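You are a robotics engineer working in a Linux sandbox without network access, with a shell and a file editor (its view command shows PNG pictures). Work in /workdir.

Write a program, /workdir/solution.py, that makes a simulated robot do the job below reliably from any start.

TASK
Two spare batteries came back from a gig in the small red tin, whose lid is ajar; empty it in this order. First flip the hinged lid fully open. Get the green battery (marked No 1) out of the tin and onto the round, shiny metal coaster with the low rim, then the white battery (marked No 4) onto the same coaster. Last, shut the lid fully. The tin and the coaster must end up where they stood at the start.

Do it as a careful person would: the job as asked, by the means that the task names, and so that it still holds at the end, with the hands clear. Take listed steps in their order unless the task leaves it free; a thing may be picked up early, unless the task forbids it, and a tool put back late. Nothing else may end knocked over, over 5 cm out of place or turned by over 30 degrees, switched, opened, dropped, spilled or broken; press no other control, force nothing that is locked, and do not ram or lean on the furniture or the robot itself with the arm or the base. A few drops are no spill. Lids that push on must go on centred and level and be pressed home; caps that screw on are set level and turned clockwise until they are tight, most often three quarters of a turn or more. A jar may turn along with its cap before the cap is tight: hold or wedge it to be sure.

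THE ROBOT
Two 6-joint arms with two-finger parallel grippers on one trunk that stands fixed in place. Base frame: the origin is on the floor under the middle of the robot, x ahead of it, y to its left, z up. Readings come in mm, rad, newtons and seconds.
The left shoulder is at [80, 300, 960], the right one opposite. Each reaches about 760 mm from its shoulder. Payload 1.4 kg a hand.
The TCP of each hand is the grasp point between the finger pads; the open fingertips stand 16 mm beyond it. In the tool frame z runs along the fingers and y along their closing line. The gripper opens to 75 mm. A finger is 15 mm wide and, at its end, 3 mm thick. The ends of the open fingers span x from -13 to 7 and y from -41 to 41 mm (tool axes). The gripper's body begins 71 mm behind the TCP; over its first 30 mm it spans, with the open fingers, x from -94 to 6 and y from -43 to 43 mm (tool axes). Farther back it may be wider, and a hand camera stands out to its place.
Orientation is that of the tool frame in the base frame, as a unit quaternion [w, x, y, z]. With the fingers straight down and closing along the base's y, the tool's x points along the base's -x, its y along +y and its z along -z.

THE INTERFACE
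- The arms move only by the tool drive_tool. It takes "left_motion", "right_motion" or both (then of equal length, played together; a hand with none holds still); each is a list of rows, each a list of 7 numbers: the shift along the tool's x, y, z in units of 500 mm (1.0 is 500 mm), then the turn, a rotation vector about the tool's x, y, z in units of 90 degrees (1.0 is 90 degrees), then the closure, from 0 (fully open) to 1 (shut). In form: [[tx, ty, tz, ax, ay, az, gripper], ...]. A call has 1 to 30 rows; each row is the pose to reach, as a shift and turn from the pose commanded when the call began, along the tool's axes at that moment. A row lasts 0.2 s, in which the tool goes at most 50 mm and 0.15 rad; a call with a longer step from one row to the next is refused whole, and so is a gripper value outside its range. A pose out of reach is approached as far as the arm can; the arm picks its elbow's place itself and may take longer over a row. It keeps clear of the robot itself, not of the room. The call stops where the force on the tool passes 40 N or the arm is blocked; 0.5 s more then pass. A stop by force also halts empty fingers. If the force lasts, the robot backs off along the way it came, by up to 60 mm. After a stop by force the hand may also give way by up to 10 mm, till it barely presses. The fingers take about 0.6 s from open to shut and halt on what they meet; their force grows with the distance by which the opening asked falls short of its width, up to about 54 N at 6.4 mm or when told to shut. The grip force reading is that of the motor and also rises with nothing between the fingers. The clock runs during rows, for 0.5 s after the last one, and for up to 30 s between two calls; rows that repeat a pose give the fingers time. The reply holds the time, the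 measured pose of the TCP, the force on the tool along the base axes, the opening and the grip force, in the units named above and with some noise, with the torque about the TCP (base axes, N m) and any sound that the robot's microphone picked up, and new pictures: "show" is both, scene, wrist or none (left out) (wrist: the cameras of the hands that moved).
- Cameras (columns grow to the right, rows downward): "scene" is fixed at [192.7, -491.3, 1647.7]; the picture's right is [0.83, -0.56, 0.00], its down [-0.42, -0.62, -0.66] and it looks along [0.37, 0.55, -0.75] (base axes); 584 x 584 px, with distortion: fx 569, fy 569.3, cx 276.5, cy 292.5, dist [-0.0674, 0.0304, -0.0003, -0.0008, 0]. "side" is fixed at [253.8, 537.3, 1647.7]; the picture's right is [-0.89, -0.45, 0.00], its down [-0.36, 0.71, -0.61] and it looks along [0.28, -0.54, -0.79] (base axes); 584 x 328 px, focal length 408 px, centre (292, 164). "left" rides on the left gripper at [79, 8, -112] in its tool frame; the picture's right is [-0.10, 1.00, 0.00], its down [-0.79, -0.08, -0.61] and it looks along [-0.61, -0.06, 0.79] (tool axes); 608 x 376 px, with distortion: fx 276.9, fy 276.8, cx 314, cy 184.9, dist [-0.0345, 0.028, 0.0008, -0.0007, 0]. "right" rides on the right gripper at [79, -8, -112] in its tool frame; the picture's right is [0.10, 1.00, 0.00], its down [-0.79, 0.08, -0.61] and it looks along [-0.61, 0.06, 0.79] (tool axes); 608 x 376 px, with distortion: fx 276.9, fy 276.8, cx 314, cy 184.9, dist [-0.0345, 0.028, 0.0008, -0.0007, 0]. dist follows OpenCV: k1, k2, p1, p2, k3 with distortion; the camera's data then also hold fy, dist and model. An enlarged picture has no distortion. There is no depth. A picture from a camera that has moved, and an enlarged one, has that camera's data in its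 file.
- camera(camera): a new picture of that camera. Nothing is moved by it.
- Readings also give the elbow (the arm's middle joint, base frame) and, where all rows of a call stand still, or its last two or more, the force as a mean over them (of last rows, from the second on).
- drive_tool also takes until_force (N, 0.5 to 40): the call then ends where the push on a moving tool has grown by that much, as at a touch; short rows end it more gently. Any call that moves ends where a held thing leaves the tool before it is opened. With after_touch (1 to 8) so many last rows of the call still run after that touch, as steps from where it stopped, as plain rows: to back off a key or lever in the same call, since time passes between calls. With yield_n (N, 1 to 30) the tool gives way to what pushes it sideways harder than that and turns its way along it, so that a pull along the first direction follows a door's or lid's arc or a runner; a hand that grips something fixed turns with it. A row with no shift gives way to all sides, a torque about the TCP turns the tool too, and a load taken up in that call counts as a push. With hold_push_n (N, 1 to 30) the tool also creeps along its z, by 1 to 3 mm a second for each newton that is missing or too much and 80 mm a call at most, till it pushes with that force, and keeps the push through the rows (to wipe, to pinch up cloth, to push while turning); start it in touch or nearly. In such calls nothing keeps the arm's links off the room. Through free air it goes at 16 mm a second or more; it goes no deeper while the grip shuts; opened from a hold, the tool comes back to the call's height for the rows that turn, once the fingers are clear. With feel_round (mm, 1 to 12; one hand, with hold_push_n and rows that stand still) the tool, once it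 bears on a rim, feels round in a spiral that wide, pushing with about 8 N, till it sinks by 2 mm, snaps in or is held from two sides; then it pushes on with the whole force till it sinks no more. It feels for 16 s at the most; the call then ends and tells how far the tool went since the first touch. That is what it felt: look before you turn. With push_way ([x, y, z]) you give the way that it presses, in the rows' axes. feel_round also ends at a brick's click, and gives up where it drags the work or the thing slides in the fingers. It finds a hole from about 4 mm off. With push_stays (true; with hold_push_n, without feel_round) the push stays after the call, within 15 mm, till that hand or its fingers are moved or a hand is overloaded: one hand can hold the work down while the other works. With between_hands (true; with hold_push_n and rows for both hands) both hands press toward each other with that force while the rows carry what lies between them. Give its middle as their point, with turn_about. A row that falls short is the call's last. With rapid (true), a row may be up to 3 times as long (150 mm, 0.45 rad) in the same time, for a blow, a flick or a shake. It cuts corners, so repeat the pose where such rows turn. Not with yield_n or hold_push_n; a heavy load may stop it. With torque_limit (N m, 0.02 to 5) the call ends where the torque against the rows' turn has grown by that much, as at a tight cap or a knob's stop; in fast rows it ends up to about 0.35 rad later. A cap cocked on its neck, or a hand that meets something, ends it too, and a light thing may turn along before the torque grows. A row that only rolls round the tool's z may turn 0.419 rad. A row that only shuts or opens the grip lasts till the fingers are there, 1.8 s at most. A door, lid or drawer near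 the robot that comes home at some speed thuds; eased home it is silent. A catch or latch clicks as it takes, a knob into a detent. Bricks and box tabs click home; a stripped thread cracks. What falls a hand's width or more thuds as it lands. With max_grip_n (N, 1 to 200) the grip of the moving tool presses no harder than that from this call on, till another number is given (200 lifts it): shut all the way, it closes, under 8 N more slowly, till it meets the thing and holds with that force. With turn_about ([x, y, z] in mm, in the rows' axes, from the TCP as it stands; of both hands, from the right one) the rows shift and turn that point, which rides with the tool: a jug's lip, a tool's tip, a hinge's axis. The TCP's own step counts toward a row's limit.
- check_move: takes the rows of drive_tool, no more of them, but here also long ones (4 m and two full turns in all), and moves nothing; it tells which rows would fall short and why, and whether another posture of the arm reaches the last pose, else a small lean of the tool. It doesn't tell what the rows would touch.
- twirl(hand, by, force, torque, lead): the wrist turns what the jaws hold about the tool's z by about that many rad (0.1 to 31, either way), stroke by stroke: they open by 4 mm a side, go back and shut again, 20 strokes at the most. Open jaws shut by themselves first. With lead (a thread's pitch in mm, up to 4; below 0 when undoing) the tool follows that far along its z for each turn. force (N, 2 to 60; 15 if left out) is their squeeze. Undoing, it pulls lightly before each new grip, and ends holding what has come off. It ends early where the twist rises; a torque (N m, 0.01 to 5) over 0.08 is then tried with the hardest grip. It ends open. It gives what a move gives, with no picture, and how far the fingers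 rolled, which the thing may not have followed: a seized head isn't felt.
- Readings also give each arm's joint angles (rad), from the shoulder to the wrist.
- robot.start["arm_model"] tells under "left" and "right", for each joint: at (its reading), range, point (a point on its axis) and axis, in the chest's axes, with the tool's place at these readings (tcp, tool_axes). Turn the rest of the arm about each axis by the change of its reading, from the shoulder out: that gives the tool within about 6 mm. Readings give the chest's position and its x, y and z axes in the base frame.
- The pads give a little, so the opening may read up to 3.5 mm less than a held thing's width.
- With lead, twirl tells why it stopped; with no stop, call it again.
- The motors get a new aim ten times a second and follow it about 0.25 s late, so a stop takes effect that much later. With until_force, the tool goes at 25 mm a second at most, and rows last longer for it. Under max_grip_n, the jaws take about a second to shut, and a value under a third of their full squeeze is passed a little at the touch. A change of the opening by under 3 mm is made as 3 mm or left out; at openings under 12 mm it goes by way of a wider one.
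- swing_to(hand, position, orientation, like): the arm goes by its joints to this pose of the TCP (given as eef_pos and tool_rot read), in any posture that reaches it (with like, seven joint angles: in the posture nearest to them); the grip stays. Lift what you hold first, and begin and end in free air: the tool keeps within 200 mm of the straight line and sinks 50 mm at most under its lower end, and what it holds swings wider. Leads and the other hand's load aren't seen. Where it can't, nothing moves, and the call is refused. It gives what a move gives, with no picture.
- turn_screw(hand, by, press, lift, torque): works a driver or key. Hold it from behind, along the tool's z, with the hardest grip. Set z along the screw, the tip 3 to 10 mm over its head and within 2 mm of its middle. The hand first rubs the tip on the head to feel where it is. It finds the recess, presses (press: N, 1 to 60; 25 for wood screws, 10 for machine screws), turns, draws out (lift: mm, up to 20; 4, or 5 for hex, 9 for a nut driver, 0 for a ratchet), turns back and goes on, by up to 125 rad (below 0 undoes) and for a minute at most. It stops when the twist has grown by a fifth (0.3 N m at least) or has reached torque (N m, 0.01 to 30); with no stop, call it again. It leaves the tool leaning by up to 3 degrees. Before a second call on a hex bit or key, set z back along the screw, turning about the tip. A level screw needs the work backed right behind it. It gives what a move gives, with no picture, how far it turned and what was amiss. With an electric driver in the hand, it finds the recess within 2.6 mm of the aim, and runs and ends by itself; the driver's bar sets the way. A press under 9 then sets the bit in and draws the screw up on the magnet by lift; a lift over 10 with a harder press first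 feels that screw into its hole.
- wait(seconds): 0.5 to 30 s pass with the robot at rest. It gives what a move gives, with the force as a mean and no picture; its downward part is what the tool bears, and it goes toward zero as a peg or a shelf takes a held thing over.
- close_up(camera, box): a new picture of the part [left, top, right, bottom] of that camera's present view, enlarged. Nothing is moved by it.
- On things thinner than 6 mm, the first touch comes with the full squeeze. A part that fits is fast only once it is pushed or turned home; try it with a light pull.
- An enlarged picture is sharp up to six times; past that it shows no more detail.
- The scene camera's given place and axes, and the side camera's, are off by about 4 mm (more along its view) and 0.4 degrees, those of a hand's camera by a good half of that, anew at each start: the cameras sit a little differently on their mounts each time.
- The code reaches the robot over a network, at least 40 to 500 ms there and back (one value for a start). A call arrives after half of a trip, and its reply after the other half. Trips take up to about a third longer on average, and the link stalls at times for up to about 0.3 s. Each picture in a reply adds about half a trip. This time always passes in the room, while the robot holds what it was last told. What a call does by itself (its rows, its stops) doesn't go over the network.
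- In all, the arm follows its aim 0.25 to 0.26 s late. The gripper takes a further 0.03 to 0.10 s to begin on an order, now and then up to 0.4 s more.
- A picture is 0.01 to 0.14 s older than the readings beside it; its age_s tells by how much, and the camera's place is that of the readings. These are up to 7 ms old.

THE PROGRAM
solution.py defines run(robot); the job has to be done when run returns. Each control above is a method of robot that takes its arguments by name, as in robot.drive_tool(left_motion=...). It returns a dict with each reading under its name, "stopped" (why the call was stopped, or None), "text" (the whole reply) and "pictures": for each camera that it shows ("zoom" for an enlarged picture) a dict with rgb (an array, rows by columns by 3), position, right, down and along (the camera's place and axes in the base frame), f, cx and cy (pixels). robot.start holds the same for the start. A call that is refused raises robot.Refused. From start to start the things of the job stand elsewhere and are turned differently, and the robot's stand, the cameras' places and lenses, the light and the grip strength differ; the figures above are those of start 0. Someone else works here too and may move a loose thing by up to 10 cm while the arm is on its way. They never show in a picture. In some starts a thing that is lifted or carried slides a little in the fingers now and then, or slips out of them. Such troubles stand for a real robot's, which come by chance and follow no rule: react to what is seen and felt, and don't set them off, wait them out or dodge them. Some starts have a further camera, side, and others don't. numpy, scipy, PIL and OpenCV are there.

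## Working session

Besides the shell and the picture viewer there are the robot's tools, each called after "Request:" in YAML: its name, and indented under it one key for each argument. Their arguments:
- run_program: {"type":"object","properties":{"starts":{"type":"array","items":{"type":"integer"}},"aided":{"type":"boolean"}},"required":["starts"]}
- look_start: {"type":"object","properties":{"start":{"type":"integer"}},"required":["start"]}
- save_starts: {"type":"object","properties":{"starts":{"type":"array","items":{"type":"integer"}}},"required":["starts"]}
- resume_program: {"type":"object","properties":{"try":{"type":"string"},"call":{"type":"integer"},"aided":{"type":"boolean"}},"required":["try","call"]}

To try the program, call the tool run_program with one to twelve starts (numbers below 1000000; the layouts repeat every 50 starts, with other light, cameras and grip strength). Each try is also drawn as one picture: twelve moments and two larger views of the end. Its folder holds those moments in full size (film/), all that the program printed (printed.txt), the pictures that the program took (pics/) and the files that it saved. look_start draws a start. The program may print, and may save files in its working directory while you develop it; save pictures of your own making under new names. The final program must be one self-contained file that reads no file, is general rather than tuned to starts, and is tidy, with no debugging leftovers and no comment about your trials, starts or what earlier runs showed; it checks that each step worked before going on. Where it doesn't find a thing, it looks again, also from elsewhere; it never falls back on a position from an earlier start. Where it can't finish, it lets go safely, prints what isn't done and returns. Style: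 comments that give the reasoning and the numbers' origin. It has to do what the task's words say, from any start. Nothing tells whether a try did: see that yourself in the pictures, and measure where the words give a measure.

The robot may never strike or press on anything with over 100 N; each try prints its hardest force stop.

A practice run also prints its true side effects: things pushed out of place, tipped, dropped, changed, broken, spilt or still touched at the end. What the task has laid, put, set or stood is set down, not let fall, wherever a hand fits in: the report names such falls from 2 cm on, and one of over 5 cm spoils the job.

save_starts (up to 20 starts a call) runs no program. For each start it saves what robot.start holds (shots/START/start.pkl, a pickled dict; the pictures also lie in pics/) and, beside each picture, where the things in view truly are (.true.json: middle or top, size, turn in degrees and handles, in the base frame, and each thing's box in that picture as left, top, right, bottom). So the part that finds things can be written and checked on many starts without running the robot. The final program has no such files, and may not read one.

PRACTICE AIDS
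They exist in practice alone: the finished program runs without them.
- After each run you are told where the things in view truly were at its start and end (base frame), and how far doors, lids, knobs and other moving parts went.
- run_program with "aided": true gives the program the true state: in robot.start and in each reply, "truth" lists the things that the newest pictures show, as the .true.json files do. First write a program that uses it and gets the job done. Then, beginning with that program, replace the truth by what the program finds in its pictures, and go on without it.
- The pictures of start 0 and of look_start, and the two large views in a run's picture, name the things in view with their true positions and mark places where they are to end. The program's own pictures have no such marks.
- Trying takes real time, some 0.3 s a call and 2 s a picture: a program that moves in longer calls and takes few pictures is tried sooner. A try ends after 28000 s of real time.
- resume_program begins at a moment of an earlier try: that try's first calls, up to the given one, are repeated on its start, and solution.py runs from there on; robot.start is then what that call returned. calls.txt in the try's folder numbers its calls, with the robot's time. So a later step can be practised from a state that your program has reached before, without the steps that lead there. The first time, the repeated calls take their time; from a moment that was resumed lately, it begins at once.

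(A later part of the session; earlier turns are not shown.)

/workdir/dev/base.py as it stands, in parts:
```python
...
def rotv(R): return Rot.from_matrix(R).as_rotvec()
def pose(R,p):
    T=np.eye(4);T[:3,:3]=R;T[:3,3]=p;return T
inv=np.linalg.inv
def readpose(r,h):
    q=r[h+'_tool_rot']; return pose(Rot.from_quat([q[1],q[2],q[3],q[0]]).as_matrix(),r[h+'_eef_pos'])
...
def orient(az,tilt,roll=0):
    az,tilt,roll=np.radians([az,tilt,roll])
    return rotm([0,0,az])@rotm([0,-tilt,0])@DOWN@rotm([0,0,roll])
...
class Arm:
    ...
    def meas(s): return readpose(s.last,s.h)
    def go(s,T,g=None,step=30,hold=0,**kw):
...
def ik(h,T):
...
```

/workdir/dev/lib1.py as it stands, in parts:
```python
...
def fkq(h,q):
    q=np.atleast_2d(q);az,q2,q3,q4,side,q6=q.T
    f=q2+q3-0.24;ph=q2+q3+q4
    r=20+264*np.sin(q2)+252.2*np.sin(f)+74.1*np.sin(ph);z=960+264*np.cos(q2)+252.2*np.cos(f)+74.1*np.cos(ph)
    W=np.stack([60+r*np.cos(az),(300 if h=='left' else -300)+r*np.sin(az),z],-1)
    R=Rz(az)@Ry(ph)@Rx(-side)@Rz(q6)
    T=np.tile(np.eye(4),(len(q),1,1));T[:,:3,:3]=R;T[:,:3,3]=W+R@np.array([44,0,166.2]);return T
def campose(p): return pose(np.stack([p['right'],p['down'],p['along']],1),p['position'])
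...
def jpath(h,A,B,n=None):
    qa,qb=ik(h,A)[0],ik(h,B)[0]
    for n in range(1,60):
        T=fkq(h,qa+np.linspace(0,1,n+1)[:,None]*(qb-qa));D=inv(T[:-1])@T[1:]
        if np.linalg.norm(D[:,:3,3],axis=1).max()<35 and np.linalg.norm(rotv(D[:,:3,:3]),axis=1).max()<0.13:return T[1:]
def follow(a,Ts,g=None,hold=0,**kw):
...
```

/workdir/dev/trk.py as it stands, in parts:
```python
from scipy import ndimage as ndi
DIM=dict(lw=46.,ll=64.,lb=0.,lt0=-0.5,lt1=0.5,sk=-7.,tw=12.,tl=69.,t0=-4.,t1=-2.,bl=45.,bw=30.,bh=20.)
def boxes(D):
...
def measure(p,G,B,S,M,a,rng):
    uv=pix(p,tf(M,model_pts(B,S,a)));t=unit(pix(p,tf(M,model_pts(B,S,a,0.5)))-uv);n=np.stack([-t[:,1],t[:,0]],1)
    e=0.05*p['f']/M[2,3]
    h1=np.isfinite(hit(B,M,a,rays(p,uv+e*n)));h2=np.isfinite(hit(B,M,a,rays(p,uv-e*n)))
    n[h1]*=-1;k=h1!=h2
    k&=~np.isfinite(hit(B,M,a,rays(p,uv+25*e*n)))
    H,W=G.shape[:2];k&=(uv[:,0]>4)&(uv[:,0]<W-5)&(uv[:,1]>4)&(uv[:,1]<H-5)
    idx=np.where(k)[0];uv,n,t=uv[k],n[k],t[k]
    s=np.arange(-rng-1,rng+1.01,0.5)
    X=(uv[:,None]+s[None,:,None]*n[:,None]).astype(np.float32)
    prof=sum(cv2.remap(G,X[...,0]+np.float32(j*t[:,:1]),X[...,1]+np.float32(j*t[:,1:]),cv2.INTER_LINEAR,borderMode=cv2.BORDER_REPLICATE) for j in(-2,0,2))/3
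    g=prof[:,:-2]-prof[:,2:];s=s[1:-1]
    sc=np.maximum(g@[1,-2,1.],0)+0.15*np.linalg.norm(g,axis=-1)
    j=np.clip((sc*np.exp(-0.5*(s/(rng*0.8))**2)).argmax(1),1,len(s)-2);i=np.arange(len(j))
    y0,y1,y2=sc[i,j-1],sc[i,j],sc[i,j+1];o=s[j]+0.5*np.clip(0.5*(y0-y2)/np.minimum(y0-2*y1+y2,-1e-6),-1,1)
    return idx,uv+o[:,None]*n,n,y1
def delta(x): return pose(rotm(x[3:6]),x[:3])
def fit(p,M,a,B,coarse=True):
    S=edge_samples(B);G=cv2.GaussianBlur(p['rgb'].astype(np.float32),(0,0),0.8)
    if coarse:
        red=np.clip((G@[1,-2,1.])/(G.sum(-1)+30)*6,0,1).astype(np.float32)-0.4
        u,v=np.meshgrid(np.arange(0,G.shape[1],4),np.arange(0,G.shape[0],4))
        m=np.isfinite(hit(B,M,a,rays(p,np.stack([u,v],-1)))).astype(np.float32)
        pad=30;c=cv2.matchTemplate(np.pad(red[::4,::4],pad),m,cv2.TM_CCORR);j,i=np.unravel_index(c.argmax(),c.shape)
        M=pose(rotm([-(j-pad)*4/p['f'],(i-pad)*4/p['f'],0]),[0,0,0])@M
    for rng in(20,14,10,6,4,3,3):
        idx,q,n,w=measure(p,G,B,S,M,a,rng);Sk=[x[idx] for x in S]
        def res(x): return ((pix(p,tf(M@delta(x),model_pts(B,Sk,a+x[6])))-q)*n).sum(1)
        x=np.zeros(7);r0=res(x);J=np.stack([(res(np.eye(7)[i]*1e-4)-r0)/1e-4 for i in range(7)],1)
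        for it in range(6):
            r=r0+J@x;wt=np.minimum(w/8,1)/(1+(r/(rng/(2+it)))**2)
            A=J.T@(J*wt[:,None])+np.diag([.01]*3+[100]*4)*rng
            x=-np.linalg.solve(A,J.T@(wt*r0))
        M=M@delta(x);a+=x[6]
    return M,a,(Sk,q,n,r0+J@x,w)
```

View /workdir/m.png

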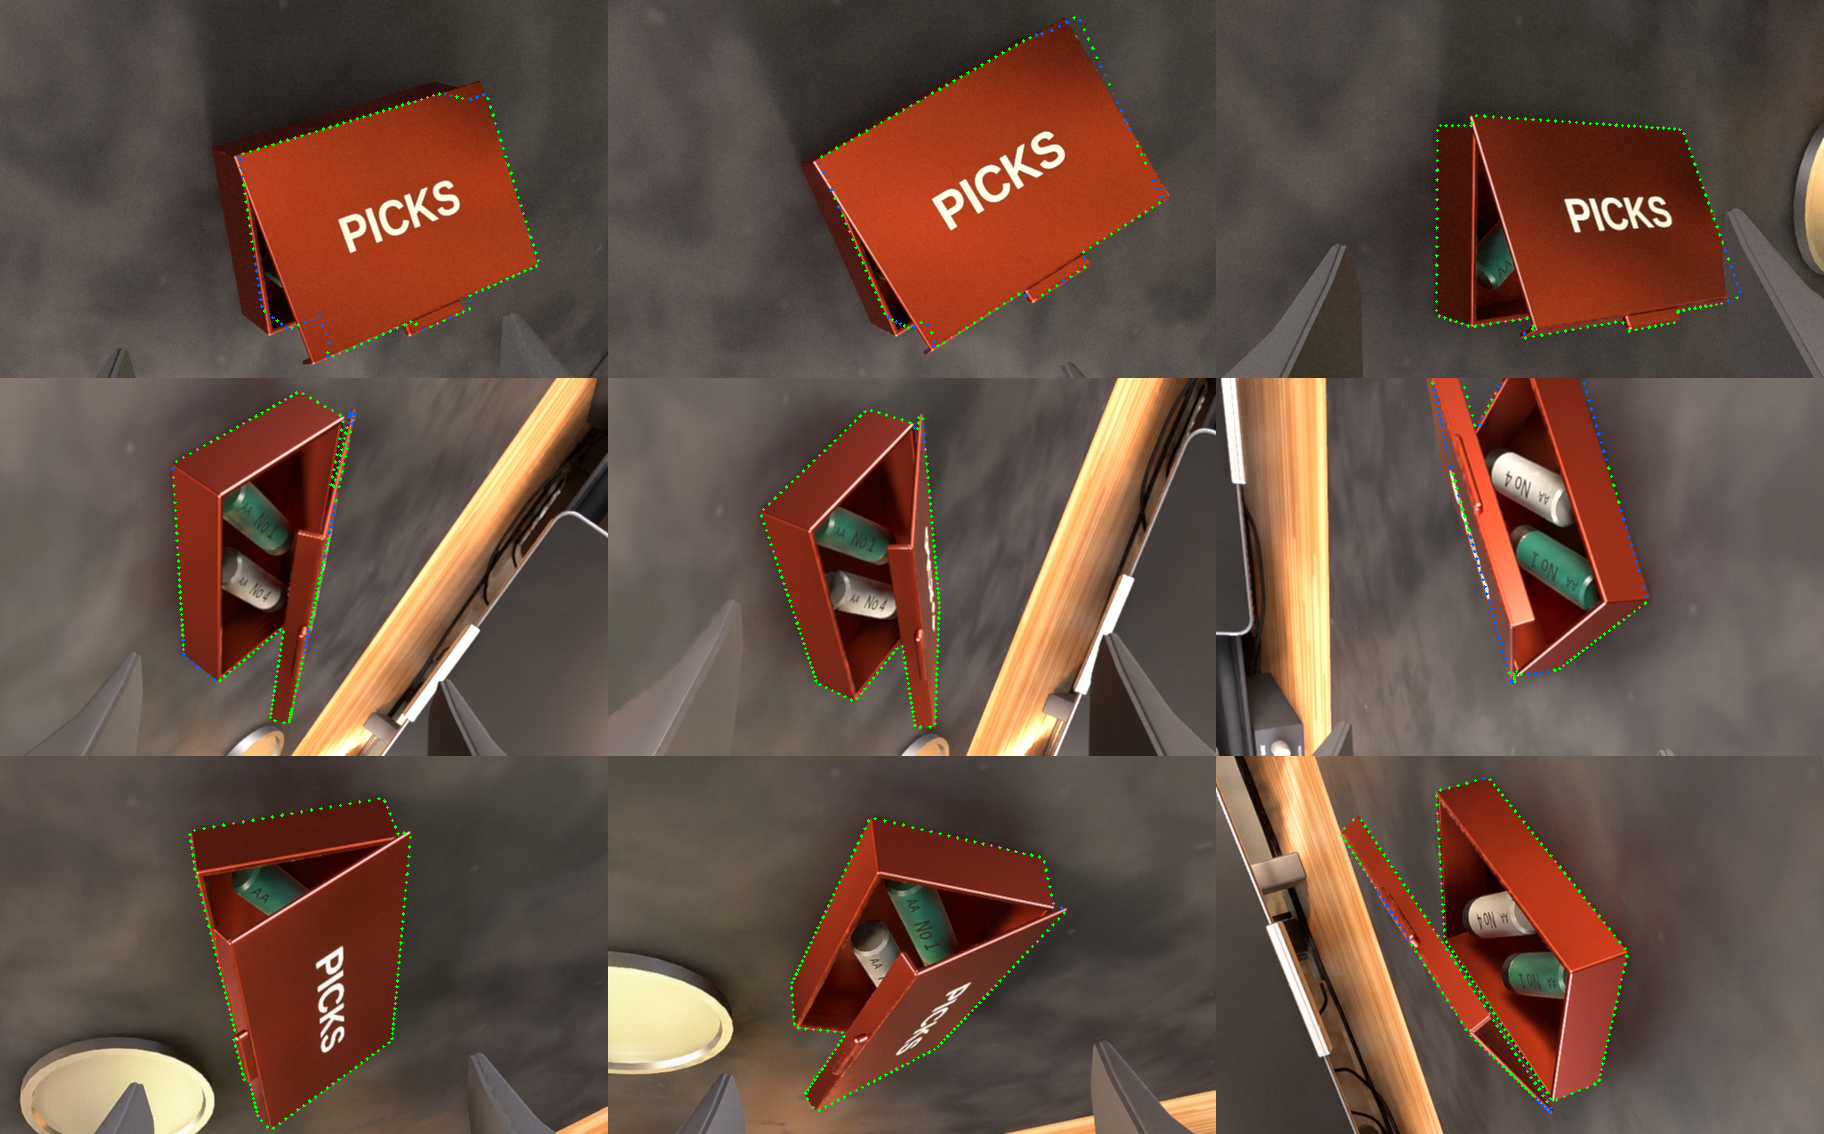

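```bash
cd /workdir/dev; python3 - <<'E'
s=open('trk.py').read()
s=s.replace("DIM=dict(lw=46.,ll=64.,lb=0.,lt0=-0.5,lt1=0.5,sk=-7.,tw=12.,tl=69.,t0=-4.,t1=-2.,bl=45.,bw=30.,bh=20.)","DIM=dict(lw=47.4,ll=64.3,lb=0.5,lt0=-0.55,lt1=0.65,sk=-7.2,tw=12.,tl=68.8,t0=-1.2,t1=0.4,bl=45.,bw=30.,bh=19.4)")
s=s.replace("    sc=np.maximum(g@[1,-2,1.],0)+0.15*np.linalg.norm(g,axis=-1)\n","""    red=np.tanh(np.maximum(prof@[1,-2,1.],0)/(prof.sum(-1)+15)/0.2)
    sc=np.maximum(g@[1,-2,1.],0)+0.15*np.linalg.norm(g,axis=-1)
    if rng>4: sc=60*np.maximum(red[:,:-2]-red[:,2:],0)+0.05*np.linalg.norm(g,axis=-1)
""")
s=s.replace("for rng in(20,14,10,6,4,3,3)","for rng in(20,20,14,10,6,3,3)")
open('trk.py','w').write(s)
E
python3 cal1.py; cat > cal2.py <<'E'
exec(open('base.py').read());exec(open('lib1.py').read());exec(open('trk.py').read())
np.set_printoptions(suppress=True,linewidth=200,precision=1)
data,D=pickle.load(open('cal1.pkl','rb'))
for d in data:
    T=readpose(d['last'],d['h']);HE=inv(T)@campose(d['p'])
    Tt=d['W']@inv(d['M'])@inv(HE);q=ik(d['h'],T)[0];qt=ik(d['h'],Tt)[0]
    print(d['f'][-2:],d['h'][0],'%.2f'%np.mean(np.abs(d['m'][3])<1),'q',np.degrees(q).round(),'dp',Tt[:3,3]-T[:3,3],'drot',np.degrees(rotv(Tt[:3,:3]@T[:3,:3].T)),'dq',np.degrees(qt-q),'trk',T[:3,3]-d['cmd'][:3,3])
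E
python3 cal2.py
```

```text
t 0.03529222096715655 [0.97, 0.66, 0.98, 0.96, 0.89, 0.95, 0.98, 0.98, 0.93, 0.99, 0.94, 0.99, 0.99, 0.99, 0.99, 0.87, 0.94, 0.98, 0.98, 0.99, 0.97, 0.98, 1.0, 0.97, 0.92, 0.99, 0.99, 0.63, 1.0, 0.97, 1.0, 1.0, 1.0, 1.0, 0.99, 0.99, 0.71, 0.99, 0.99, 1.0, 0.97, 0.99, 0.99, 0.96, 0.95, 0.97, 0.95, 0.98, 0.95, 1.0, 0.77, 1.0, 0.96, 0.94, 0.61, 0.9]
{'lw': 47.44, 'll': 64.27, 'lb': 0.56, 'lt0': -0.56, 'lt1': 0.67, 'sk': -7.14, 'tw': 11.58, 'tl': 68.8, 't0': -1.1, 't1': 0.47, 'bl': 45.0, 'bw': 29.95, 'bh': 19.33}
t 0.020873687097004483 [0.99, 0.67, 0.99, 0.96, 0.91, 0.96, 0.97, 0.98, 0.97, 0.99, 0.95, 1.0, 1.0, 0.99, 1.0, 0.86, 0.93, 0.98, 0.98, 0.97, 0.97, 0.98, 1.0, 0.98, 0.91, 0.99, 0.99, 0.76, 1.0, 0.99, 1.0, 1.0, 0.99, 1.0, 0.99, 0.99, 0.67, 0.99, 0.99, 1.0, 0.99, 0.99, 0.99, 0.97, 0.97, 0.95, 0.97, 0.97, 0.95, 1.0, 0.73, 1.0, 0.97, 0.98, 0.61, 0.9]
{'lw': 47.44, 'll': 64.28, 'lb': 0.55, 'lt0': -0.58, 'lt1': 0.67, 'sk': -7.14, 'tw': 11.52, 'tl': 68.81, 't0': -1.02, 't1': 0.48, 'bl': 45.0, 'bw': 29.95, 'bh': 19.32}
t 0.020911050694329397 [0.99, 0.66, 0.98, 0.96, 0.91, 0.96, 0.97, 0.98, 0.98, 0.99, 0.95, 1.0, 0.99, 0.99, 1.0, 0.87, 0.93, 0.97, 0.98, 0.97, 0.97, 0.98, 1.0, 0.97, 0.92, 0.99, 0.99, 0.75, 1.0, 0.98, 1.0, 1.0, 1.0, 1.0, 1.0, 0.99, 0.67, 1.0, 0.99, 1.0, 1.0, 0.99, 0.99, 0.98, 0.97, 0.96, 0.97, 0.98, 0.94, 1.0, 0.74, 1.0, 0.97, 0.98, 0.62, 0.9]
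{'lw': 47.44, 'll': 64.28, 'lb': 0.55, 'lt0': -0.58, 'lt1': 0.67, 'sk': -7.13, 'tw': 11.52, 'tl': 68.81, 't0': -1.03, 't1': 0.49, 'bl': 45.0, 'bw': 29.94, 'bh': 19.32}
[29.4 30.2 30.1 30.1 28.4 30.1 30.1 29.7 29.6 29.6 29.5 29.6 29.3 29.4
 29.8 29.4 29.7 29.7 29.7 29.7 29.7 29.4 29.6 29.5 20.2 29.7 29.7 29.5
 29.5 29.5 29.6 29.6 29.6 29.6 29.5 29.6 29.9 29.7 29.5 29.2 29.6 29.8
 29.6 29.5 29.7 29.8 29.6 29.8 29.7 29.5 29.4 29.6 29.5 29.7 34.6 19. ]
21 l 0.99 q [-27.  34.  49.  60.  -8. 100.] dp [  2.    7.2 -16.2] drot [ 2.5  3.1 -0.8] dq [ 0.8  3.6 -4.3  4.9 -0.2  1.9] trk [-0.4  1.9  3. ]
21 l 0.66 q [-20.   8. 120. -12.  -7. -96.] dp [ -6.6  -3.3 -10.2] drot [6.1 3.8 0.9] dq [-2.2 -0.1 -3.6  9.6  4.8  2.2] trk [ 0.7 -1.5 -3.9]
21 l 0.98 q [-30.  37.  47.  62.  -5. 114.] dp [  3.    8.4 -16.4] drot [ 2.4  3.3 -1. ] dq [ 1.1  3.9 -5.1  5.4 -0.6  2.1] trk [-0.3  1.9  5.7]
21 l 0.96 q [-30.  40.  39.  68.  -5. 114.] dp [  2.3   8.1 -16.6] drot [ 2.5  3.3 -1. ] dq [ 1.1  4.6 -6.5  6.2 -0.6  2.1] trk [-0.   0.9  4. ]
21 l 0.91 q [-31.  36.  47.  65.  -4. 114.] dp [  2.6   7.  -15.9] drot [ 3.6  3.1 -1.3] dq [ 0.7  4.8 -6.7  6.6  0.4  2.5] trk [ 1.5 -0.6 -5.7]
21 l 0.96 q [-29.  34.  51.  64.  -5. 115.] dp [  1.2   5.1 -16.7] drot [ 2.5  3.2 -1.2] dq [ 0.7  3.5 -4.   4.7 -0.4  2. ] trk [ 0.2 -2.7 -6.5]
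21 l 0.97 q [-30.  38.  46.  63.  -5. 114.] dp [  2.6   8.1 -16.1] drot [ 2.5  3.2 -1. ] dq [ 1.1  4.  -5.2  5.5 -0.5  2.1] trk [-0.   0.9  6.2]
21 l 0.98 q [-36.  38.  51.  53.   9.  61.] dp [  2.2   8.2 -17. ] drot [ 3.5  2.8 -1. ] dq [ 0.8  2.9 -2.7  3.8 -0.1  2.1] trk [ 0.4 -0.4 -6.2]
21 l 0.98 q [-27.  14.  98.  12.  -6.  34.] dp [  1.1   4.8 -19.2] drot [ 3.5  3.1 -0.9] dq [ 0.4  2.8 -2.2  4.  -0.1  2.2] trk [ 1.  -0.  -3.9]
21 l 0.99 q [-30.   6. 121. -11.  15. -92.] dp [  5.4   3.2 -22.3] drot [ 3.9  3.2 -0.8] dq [ 0.8  3.  -2.2  3.4 -0.6  2.4] trk [ 3.   0.5 -5.4]
21 l 0.95 q [-39.  28.  73.  35.  23.  82.] dp [  5.3   7.1 -16.8] drot [ 3.6  2.8 -0.9] dq [ 1.   2.4 -1.5  2.7 -0.5  2.4] trk [-0.1  2.5  4. ]
21 l 1.00 q [-27.  37.  47.  58.   5. -83.] dp [ -0.1   3.1 -15.9] drot [ 3.   3.4 -1.3] dq [ 0.2  5.  -7.4  6.5  0.   2. ] trk [-0.1  0.5  4.1]
21 l 0.99 q [-18.  37.  53.  52. -10. -77.] dp [  0.7   3.2 -15.3] drot [ 2.2  3.4 -1. ] dq [ 0.3  4.6 -6.5  6.1  0.1  1.7] trk [ 2.1  0.5 -8.9]
21 l 0.99 q [-16.  35.  66.  40. -34.  83.] dp [  0.9   4.  -15.9] drot [ 2.   3.3 -1. ] dq [ 0.4  3.9 -5.3  6.2 -0.   2. ] trk [ 0.9  0.6 -8.5]
21 r 1.00 q [21. 29. 67. 42.  6. 70.] dp [-11.5   0.8  12.6] drot [ 2.7 -1.3 -0.7] dq [ 0.2 -4.6  5.8 -3.6  0.8  2.1] trk [-2.1 -1.3 -0.6]
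21 r 0.87 q [26. 23. 90. 14. -3. 72.] dp [-13.3  -0.   11.4] drot [ 3.4 -1.7  0.1] dq [ 0.2 -4.3  6.  -4.6  1.3  1.9] trk [ 1.2  0.2 -6.3]
21 r 0.93 q [ 27.  16. 102.   7.   0.  86.] dp [-12.4  -0.1  13.4] drot [ 2.8 -1.  -0.4] dq [ 0.5 -3.7  3.8 -2.3  0.4  2.2] trk [ 1.1 -2.4 -3.9]
21 r 0.97 q [ 27.  16. 100.   9.   0.  86.] dp [-12.7  -0.   13.2] drot [ 2.9 -1.  -0.4] dq [ 0.5 -3.8  3.8 -2.3  0.4  2.3] trk [ -0.6  -2.1 -10.6]
21 r 0.98 q [ 28.  13. 103.   9.  -0.  86.] dp [-13.2   0.4  13.7] drot [ 2.9 -1.  -0.3] dq [ 0.6 -3.8  3.6 -2.1  0.4  2.3] trk [ 1.2 -0.4 -0.5]
21 r 0.97 q [ 31.  13. 102.   9.  -2.  87.] dp [-13.6   0.3  13.8] drot [ 3.1 -0.9 -0.3] dq [ 0.7 -3.8  3.7 -2.2  0.4  2.3] trk [-3.9 -1.2 -1.1]
21 r 0.97 q [ 28.  15. 102.   7.  -0.  86.] dp [-14.2   1.7  13.7] drot [ 3.  -1.  -0.2] dq [ 0.8 -3.8  3.8 -2.3  0.4  2.3] trk [-1.5 -0.2  4.4]
21 r 0.98 q [17. 28. 76. 21. 23. 12.] dp [-14.1  -3.8   9.6] drot [ 2.5 -0.7  0.1] dq [-0.5 -4.5  6.1 -3.6  1.7  1.6] trk [-3.8 -0.4  4.8]
21 r 1.00 q [19. 31. 64. 45. 16. 91.] dp [-10.   -1.8  14.1] drot [ 2.5 -1.3 -1. ] dq [-0.1 -4.7  5.8 -3.8  0.8  2.1] trk [-0.9 -2.2  4.2]
21 r 0.97 q [31. 16. 92. 17. -8. 18.] dp [-13.8  -1.    8.6] drot [ 3.3 -0.9  0. ] dq [ 0.1 -4.2  5.  -2.9  1.2  2. ] trk [ 0.3  0.7 -5.8]
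21 r 0.92 q [ 24.  33.  54.  53.  12. -47.] dp [-18.8 -16.7  -5.8] drot [ 9.3 -5.8  0.2] dq [ -3.2 -15.7  30.  -23.8   6.8   2.2] trk [-2.8  1.5  3.1]
21 r 0.99 q [ 49.  38.  69.  28. -39. -65.] dp [-12.   -0.8   4.4] drot [ 3.8 -0.6 -0.4] dq [ 0.7 -3.6  4.7 -2.6  0.6  2.9] trk [-0.8  1.5  6.1]
21 r 0.99 q [ 35.  29.  72.  34. -13. -54.] dp [-13.   -3.3   5.6] drot [ 3.9 -1.7 -0.4] dq [ 0.1 -5.6  8.3 -5.9  1.2  2. ] trk [ 0.7  1.6 -3.7]
21 r 0.75 q [ 26.  25.  76.  35.  18. -90.] dp [ -9.6 -13.5  11. ] drot [ 4.5 -1.4 -0.2] dq [-2.1 -5.8  8.  -5.8  3.8  1.2] trk [-1.1  0.6 -5.7]
17 l 1.00 q [-24.  11.  82.  58.   6. -95.] dp [-0.8  3.3 -5.6] drot [-0.4  1.5  0.2] dq [ 0.8  0.4  0.3  0.5 -1.1  0. ] trk [-1.8  5.2 -1.6]
17 l 0.98 q [-22.   2.  93.  50.  -9. 101.] dp [-2.5  1.6 -8.2] drot [-0.6  1.6  0.1] dq [ 0.6  0.2  0.9  0.1 -1.2 -0.3] trk [ 1.8 -0.7 -2.3]
17 l 1.00 q [-26.  30.  52.  72.   3.  15.] dp [-1.2  3.2 -6.3] drot [-0.5  1.4  0.4] dq [ 0.7  0.   1.1 -0.1 -1.1 -0.1] trk [-0.6  0.9  2. ]
17 l 1.00 q [-26.  32.  45.  77.   3.  15.] dp [-1.3  3.2 -5.8] drot [-0.5  1.4  0.3] dq [ 0.7 -0.2  1.4 -0.2 -1.1 -0.1] trk [-1.2  0.3  2.4]
17 l 1.00 q [-27.  30.  50.  76.   3.  14.] dp [-1.3  3.  -6.7] drot [-0.4  1.4  0.3] dq [ 0.7 -0.   1.4 -0.2 -1.1 -0.1] trk [ 1.  -1.5 -6.6]
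17 l 1.00 q [-26.  27.  53.  75.   3.  15.] dp [-2.2  1.1 -6.5] drot [-0.4  1.4  0.2] dq [ 0.4 -0.   1.3 -0.2 -1.  -0.2] trk [-0.9 -2.2 -2.5]
17 l 1.00 q [-26.  30.  51.  73.   3.  15.] dp [-1.2  3.4 -5.8] drot [-0.4  1.4  0.4] dq [ 0.7  0.1  1.   0.  -1.  -0.1] trk [-3.   2.6  3.4]
17 l 0.99 q [-31.  12.  81.  54.  15. -14.] dp [-0.9  3.1 -7.1] drot [-0.   1.6  0. ] dq [ 0.7  0.5  0.5  0.4 -1.   0.1] trk [ 1.7 -0.4 -4.2]
17 l 0.67 q [-11. -24. 147.  -6. -10. -94.] dp [-10.8  -5.1   2.3] drot [2.7 1.6 1.4] dq [-3.7 -3.1 -1.4  6.6  5.6 -0.3] trk [ 0.4  0.4 -0.8]
17 l 1.00 q [-34.   4.  97.  40.  10.  58.] dp [-1.   3.1 -9.1] drot [-0.1  1.3  0.1] dq [ 0.7  0.2  1.1 -0.2 -1.  -0.1] trk [ 0.6 -0.7 -1.3]
17 l 0.99 q [-21. -16. 126.  13.  -7.  34.] dp [-2.1  1.  -7.8] drot [-0.   1.7 -0.5] dq [ 0.6  0.6  0.2  0.7 -1.2  0.1] trk [ 1.2 -0.6 -1. ]
17 l 1.00 q [ -8.  33.  48.  80. -21. -50.] dp [-1.1  1.4 -2.8] drot [-1.1  1.   0.2] dq [ 0.6 -0.1  1.1 -0.2 -1.3 -0.1] trk [-0.9 -0.   1. ]
17 l 1.00 q [-28. -26. 146.  -3.  17. -93.] dp [-0.1  2.4 -8.9] drot [ 0.4  1.1 -0.4] dq [ 0.9  0.7  0.7 -0.4 -1.2  0.5] trk [ 0.5 -1.9 -1.5]
17 l 0.99 q [-19.   8.  87.  52.  -6.   8.] dp [-1.9  0.8 -5.8] drot [-0.4  1.3  0.1] dq [ 0.4  0.4  0.5  0.2 -0.8 -0.1] trk [-1.9 -0.2  1. ]
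17 r 0.99 q [34. 22. 76. 39.  7. 70.] dp [-5.9 -1.5  5.2] drot [ 0.5 -1.7  2. ] dq [-0.  -2.1  2.6 -2.   1.  -1.8] trk [-3.7 -4.5 -1.2]
17 r 0.98 q [38. 17. 97. 12. -2. 72.] dp [-7.2 -2.   4.6] drot [ 0.3 -1.7  2.1] dq [-0.  -2.1  2.7 -2.2  1.2 -1.9] trk [ 1.6 -0.1 -4.4]
17 r 0.97 q [ 51.  36.  50.  60. -23.  22.] dp [-4.8  1.7  3.4] drot [ 0.8 -0.5  2. ] dq [ 0.3 -2.3  3.4 -2.5  1.  -1.4] trk [-2.1  0.3  2.9]
17 r 0.96 q [ 51.  37.  44.  64. -23.  22.] dp [-4.5  2.6  3.2] drot [ 0.6 -0.5  1.8] dq [ 0.4 -2.   3.1 -2.3  0.8 -1.2] trk [-2.3  0.1  2.8]
17 r 0.97 q [ 53.  36.  47.  64. -23.  22.] dp [-4.7  2.3  2.7] drot [ 0.7 -0.5  1.9] dq [ 0.4 -2.2  3.4 -2.6  0.9 -1.4] trk [ 1.3  1.9 -6.8]
17 r 0.98 q [ 54.  39.  41.  66. -24.  23.] dp [-4.5  2.9  3.3] drot [ 0.5 -0.3  1.8] dq [ 0.4 -1.6  2.2 -1.7  0.8 -1.2] trk [-1.7 -1.1  3. ]
17 r 0.94 q [ 51.  37.  51.  59. -23.  22.] dp [-6.3  3.6  2.7] drot [ 0.7 -0.4  2.2] dq [ 0.6 -2.1  3.1 -2.3  1.  -1.4] trk [ -2.7  -0.1 -12. ]
17 r 1.00 q [ 41.  11. 108.   6.  -0.  85.] dp [-10.   -0.7   4.3] drot [ 0.3 -2.   2.3] dq [ 0.4 -2.1  2.7 -2.3  1.  -2. ] trk [-1.8  2.1 -5.3]
17 r 0.74 q [30. 23. 83. 19. 24. 12.] dp [-7.9 -3.8  4.7] drot [ 1.1 -3.4  1.7] dq [-0.1 -3.5  5.6 -4.9  1.1 -1.8] trk [-1.6  0.9  2.7]
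17 r 1.00 q [32. 25. 74. 42. 16. 91.] dp [-6.  -2.   5.6] drot [ 0.8 -2.1  1.8] dq [-0.1 -2.3  3.  -2.4  0.9 -1.8] trk [-1.  -1.   2.6]
17 r 0.97 q [44. 10. 97. 17. -8. 18.] dp [-6.3 -1.7  4.9] drot [ 0.3 -1.6  2. ] dq [ 0.2 -2.2  2.5 -1.9  1.  -1.8] trk [-0.4  0.9 -3.7]
17 r 0.98 q [ 37.  26.  65.  49.  12. -47.] dp [-4.5  2.5  7.1] drot [ 0.6 -2.1  1.8] dq [ 0.5 -2.2  2.6 -2.1  0.3 -1.5] trk [-2.3  0.   1.4]
17 r 0.62 q [ 63.  31.  79.  26. -40. -64.] dp [ -8.1 -11.8  17.5] drot [2.7 2.7 5.5] dq [-1.3 -7.8  6.6 -1.6  7.4 -2.7] trk [-2.3 -0.4  7.5]
17 r 0.90 q [ 48.  23.  80.  32. -13. -53.] dp [-14.3  -9.4 -10.3] drot [ 9.4 -8.7  2.5] dq [  0.  -11.2  25.4 -27.4   1.7  -1.7] trk [ 1.4  2.4 -1.5]
```

```bash
cd /workdir/dev; cat > cal3.py <<'E'
exec(open('base.py').read());exec(open('lib1.py').read());exec(open('trk.py').read())
from scipy.optimize import least_squares
np.set_printoptions(suppress=True,linewidth=200,precision=2)
data,D=pickle.load(open('cal1.pkl','rb'))
for f in('006_start21','006_start17'):
  for h in('left','right'):
    ds=[d for d in data if d['f']==f and d['h']==h and np.mean(np.abs(d['m'][3])<1)>0.93]
    T=np.array([readpose(d['last'],h) for d in ds]);HE=inv(T)@np.array([campose(d['p']) for d in ds]);q=ik(h,T)[0]
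    trk=q-ik(h,np.array([d['cmd'] for d in ds]))[0]
    Ct=np.array([d['W']@inv(d['M']) for d in ds])
    for mode in(0,1,2):
        def res(x,pr=True):
            G=delta(x[12:18]*(mode>1))
            C=G@fkq(h,q+x[:6])@HE@delta(x[6:12]*(mode>0));P=np.array([0,0,170,1.])
            r=np.hstack([(C@P-Ct@P)[:,:3],np.degrees(rotv(C[:,:3,:3]@Ct[:,:3,:3].transpose(0,2,1)))*3])
            return np.r_[r.ravel(),x[:6]/0.1,x[6:9]/2,x[9:12]/0.004,x[12:15]/5,x[15:18]/0.01] if pr else r
        x=least_squares(res,np.zeros(18),x_scale='jac').x;r=res(x,False)
        print(f,h,mode,'dq',np.degrees(x[:6]),'he',x[6:9],np.degrees(x[9:12]),'G',x[12:15],np.degrees(x[15:]),'rms mm',r[:,:3].std(0),'deg',r[:,3:].std(0)/3)
from PIL import Image
ims=[]
for s in range(0,48,3):
    st=pickle.load(open(f'../shots/{s}/start.pkl','rb'))
    for h in('left','right'):
        im=cv2.resize(st['pictures'][h]['rgb'][125:205,205:425],None,fx=2,fy=2,interpolation=cv2.INTER_CUBIC);im[::40,::3]=255;im[::3,::40]=255;ims.append(im)
Image.fromarray(np.vstack([np.hstack(ims[i*4:i*4+4]) for i in range(8)])).save('../m.png')
E
python3 cal3.py
```

```text
006_start21 left 0 dq [ 0.74  2.74 -2.52  3.71 -0.31  1.99] he [0. 0. 0.] [0. 0. 0.] G [0. 0. 0.] [0. 0. 0.] rms mm [1.36 2.32 2.12] deg [0.2  0.25 0.19]
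006_start21 left 1 dq [ 0.67  2.53 -2.46  3.78 -0.32  1.93] he [-0.58 -2.18 -0.12] [ 0.05 -0.11 -0.06] G [0. 0. 0.] [0. 0. 0.] rms mm [1.23 1.51 1.98] deg [0.25 0.26 0.15]
006_start21 left 2 dq [ 0.82 -0.26  0.37  3.67 -0.37  1.72] he [-1.73 -0.46 -0.68] [ 0.04 -0.01  0.06] G [ 4.37  2.78 -4.63] [ 0.39  0.34 -0.26] rms mm [0.53 0.97 0.55] deg [0.2  0.24 0.16]
006_start21 right 0 dq [ 0.23 -3.92  4.47 -2.78  0.97  2.15] he [0. 0. 0.] [0. 0. 0.] G [0. 0. 0.] [0. 0. 0.] rms mm [1.36 2.81 2.76] deg [0.22 0.26 0.17]
006_start21 right 1 dq [-0.   -2.24  3.26 -3.11  1.14  2.  ] he [ 1.43  2.59 -8.29] [-0.22  0.1   0.03] G [0. 0. 0.] [0. 0. 0.] rms mm [1.25 1.64 1.22] deg [0.18 0.28 0.14]
006_start21 right 2 dq [-0.17  0.35 -0.27 -1.89  1.53  1.81] he [ 0.83 -0.29 -4.26] [-0.13 -0.01 -0.03] G [-3.97 -0.79 -0.57] [ 0.15 -0.51 -0.29] rms mm [0.58 0.92 0.28] deg [0.18 0.27 0.15]
006_start17 left 0 dq [ 0.66  0.27  0.69  0.22 -1.12 -0.03] he [0. 0. 0.] [0. 0. 0.] G [0. 0. 0.] [0. 0. 0.] rms mm [0.64 0.84 0.62] deg [0.15 0.16 0.11]
006_start17 left 1 dq [ 0.73 -0.02  0.73  0.43 -1.17  0.02] he [-0.52 -0.9   1.91] [-0.    0.    0.02] G [0. 0. 0.] [0. 0. 0.] rms mm [0.28 0.64 0.52] deg [0.13 0.16 0.12]
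006_start17 left 2 dq [ 1.05 -0.21  0.76  0.58 -1.43  0.16] he [-0.55 -0.66  1.51] [-0.03 -0.01  0.01] G [ 1.    1.43 -1.96] [ 0.18 -0.03 -0.04] rms mm [0.26 0.6  0.37] deg [0.1  0.17 0.11]
006_start17 right 0 dq [ 0.22 -1.99  2.66 -2.16  1.06 -1.66] he [0. 0. 0.] [0. 0. 0.] G [0. 0. 0.] [0. 0. 0.] rms mm [1.25 1.43 1.49] deg [0.1  0.21 0.19]
006_start17 right 1 dq [ 0.09 -1.48  2.41 -2.35  1.11 -1.74] he [ 0.84  1.84 -2.85] [-0.04  0.03 -0.01] G [0. 0. 0.] [0. 0. 0.] rms mm [0.85 1.15 1.25] deg [0.11 0.2  0.2 ]
006_start17 right 2 dq [-0.3  -0.06  0.74 -2.11  1.56 -2.  ] he [-0.33  1.88 -0.99] [0.07 0.01 0.01] G [-1.96 -1.92  0.06] [-0.06 -0.33 -0.16] rms mm [0.79 0.8  0.44] deg [0.15 0.1  0.17]
```

View /workdir/m.png

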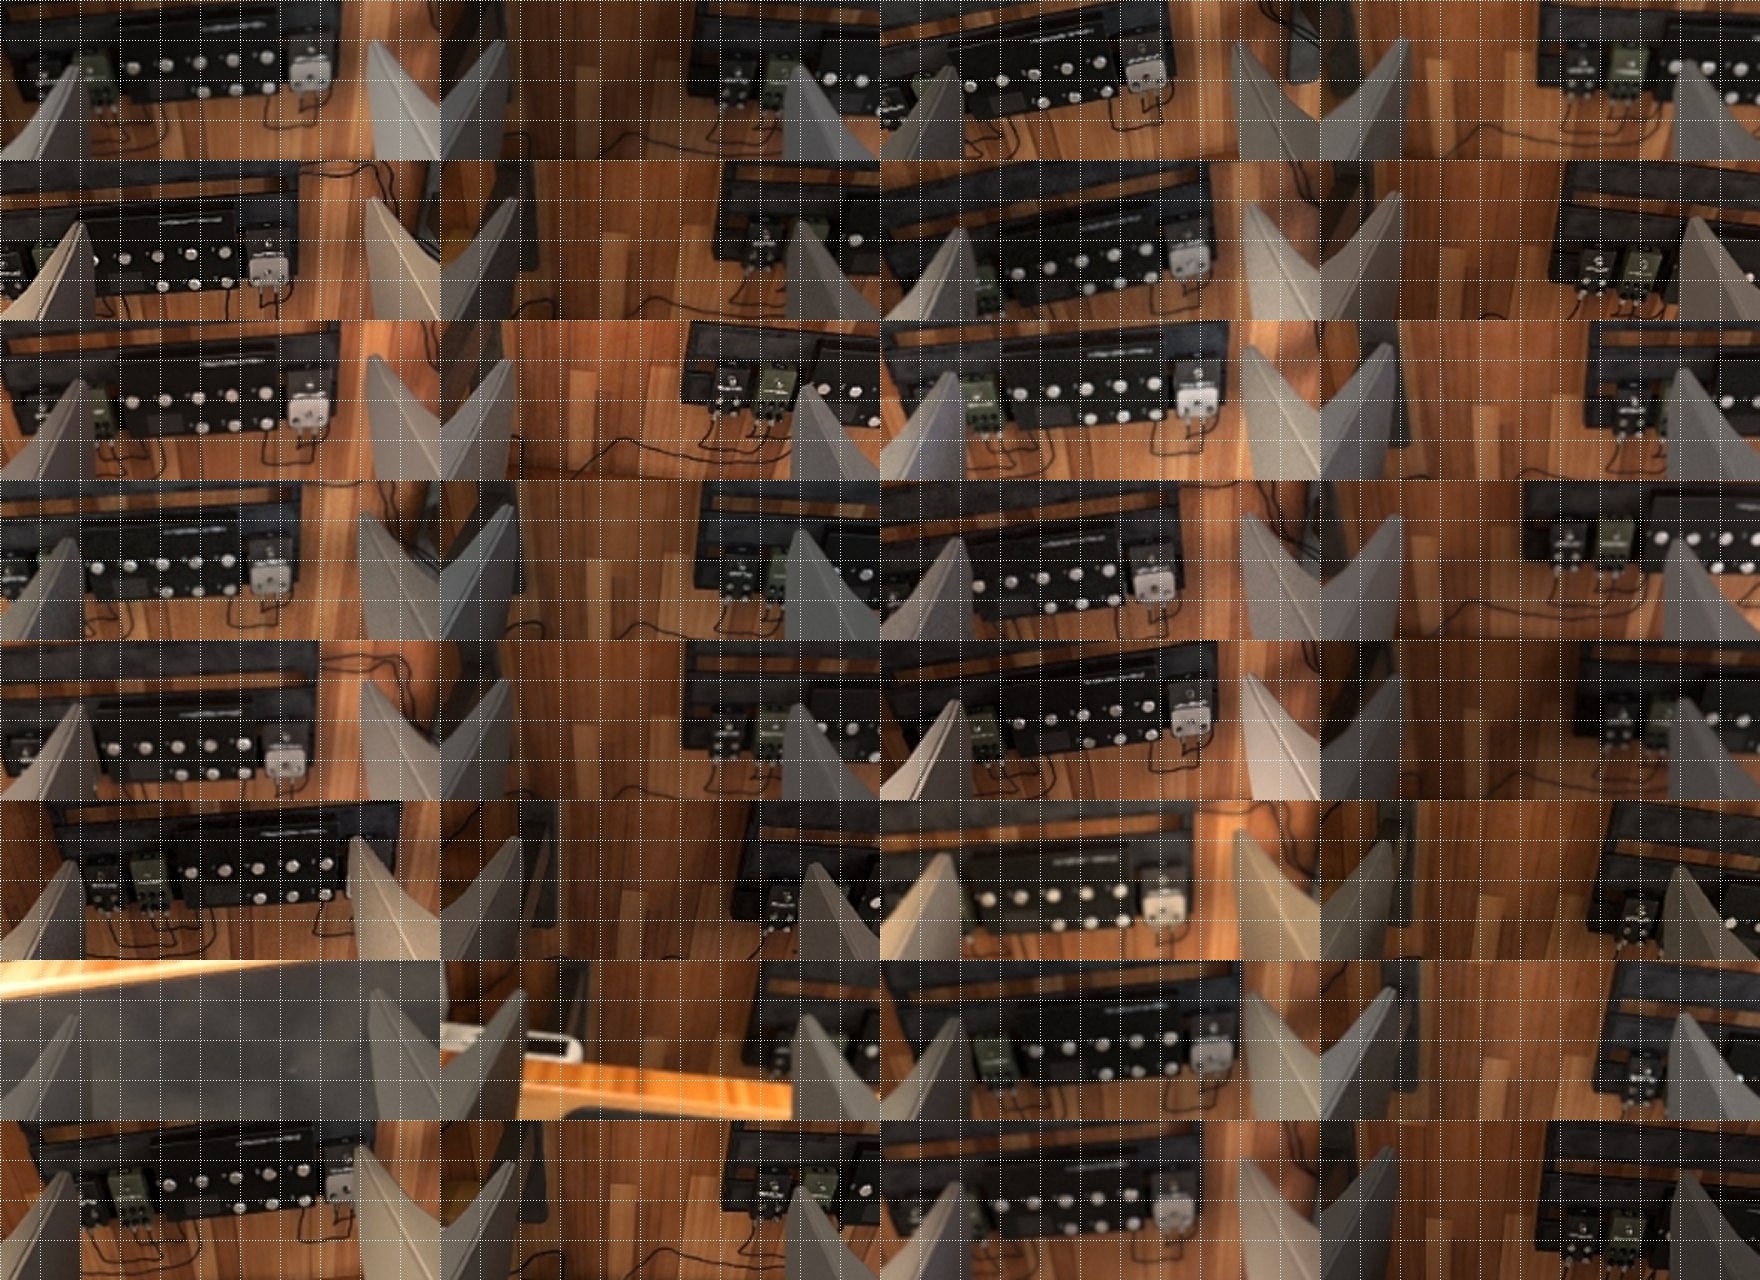

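```bash
cd /workdir/dev; cat > e4.py <<'E'
def run(robot):
    np.set_printoptions(suppress=True,linewidth=200,precision=2)
    a=Arm(robot,'left');h='left';out=[]
    T=a.cmd.copy();T[2,3]=max(1000,T[2,3]);a.go(T)
    a.go(pose(orient(0,25),[T[0,3]+30,T[1,3],1060]))
    def rec(tag):
        q=ik(h,a.meas())[0];qc=ik(h,a.cmd)[0];out.append((tag,q,qc,a.last))
        print(tag,'t',a.last['t'],'q-q0',np.degrees(q-q0),'err',np.degrees(q-qc),'dp',a.meas()[:3,3]-a.cmd[:3,3],a.last['left_force'])
    for P in (pose(orient(-10,45),[600,250,1040]),):
        follow(a,jpath(h,a.cmd,P));q0=ik(h,P)[0];rec('arr')
        a.last=robot.wait(seconds=2);rec('wait')
        follow(a,[P]*3);rec('hold')
        for d in (0.5,1,1.5,2,2.5,2,1.5,1,0.5,0,-0.5,-1,-1.5,-1.3,-1.1,-0.9,1.5,0):
            follow(a,fkq(h,q0+np.radians(d)*np.array([1,1,-1,1,1,1])));rec(d)
    pickle.dump(out,open('e.pkl','wb'))
E
cat base.py lib1.py e4.py > ../solution.py; python3 - <<'E'
exec(open('base.py').read());exec(open('lib1.py').read())
np.set_printoptions(suppress=True,linewidth=200,precision=2)
data,D=pickle.load(open('cal1.pkl','rb'))
for i,d in enumerate(data):
    if i%14==0: continue
    if i%2: continue
    q=ik(d['h'],readpose(d['last'],d['h']))[0];qc=ik(d['h'],d['cmd'])[0];qp=ik(d['h'],data[i-1]['cmd'])[0]
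    print(d['f'][-2:],d['h'][0],''.join('+' if x>0 else '-' for x in qc-qp),np.degrees(q-qc))
E
```

```text
21 l -+-+++ [ 0.22 -1.22  1.23 -1.02 -0.25 -0.27]
21 l --+-+- [ 0.05  0.82 -0.37  0.19 -0.08 -0.02]
21 l -+--+- [ 0.06 -0.64  0.08 -0.26  0.07 -0.06]
21 l +-+--- [-0.1   0.62 -0.31  0.34  0.36  0.42]
21 l -+-+++ [ 0.26 -0.77  0.52 -0.43 -0.2  -0.27]
21 l +-+--+ [-0.05  0.42  0.99 -0.83  0.62 -0.38]
21 r +-+-++ [-0.24  0.36 -0.2   0.55 -0.13 -0.35]
21 r +-+--+ [-0.2   0.23 -0.21 -0.01  0.3  -0.4 ]
21 r -++-+- [ 0.18 -0.71  0.17  0.22 -0.41  0.42]
21 r ++-+-+ [-0.29 -0.54  0.14  0.04  0.38 -0.52]
21 r -+-++- [ 0.4  -1.26  1.66 -1.15 -0.53  0.65]
21 r --++++ [ 0.27  0.43  0.28 -0.63 -0.6  -0.16]
17 l -+-++- [ 0.23 -0.85  0.98 -0.66 -0.59  0.55]
17 l --+-+- [ 0.09  1.58 -1.21  0.98 -0.64  0.43]
17 l -+--+- [ 0.19 -0.33 -0.41  1.06 -0.28  0.37]
17 l +-+--- [-0.18  0.12 -0.53  0.98  0.58  0.56]
17 l +-+--- [-0.21  0.65 -0.63  0.54  0.42  0.07]
17 l --+-+- [-0.28  0.66 -0.72  0.83  0.14  0.22]
17 r ++-+-- [ 0.13 -0.62  0.42 -0.12  0.17  0.29]
17 r +-+--+ [-0.06  1.39 -1.07  0.57  0.32 -0.38]
17 r --+-+- [ 0.27  0.31  1.76 -0.54 -0.18  0.2 ]
17 r -+-++- [ 0.2  -0.44  0.24 -0.16 -0.17  0.33]
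17 r +-+--- [-0.02  0.75 -0.79  1.13  0.3   0.36]
17 r +++--- [ 0.09 -1.03 -0.22  0.82  0.54  0.47]
```

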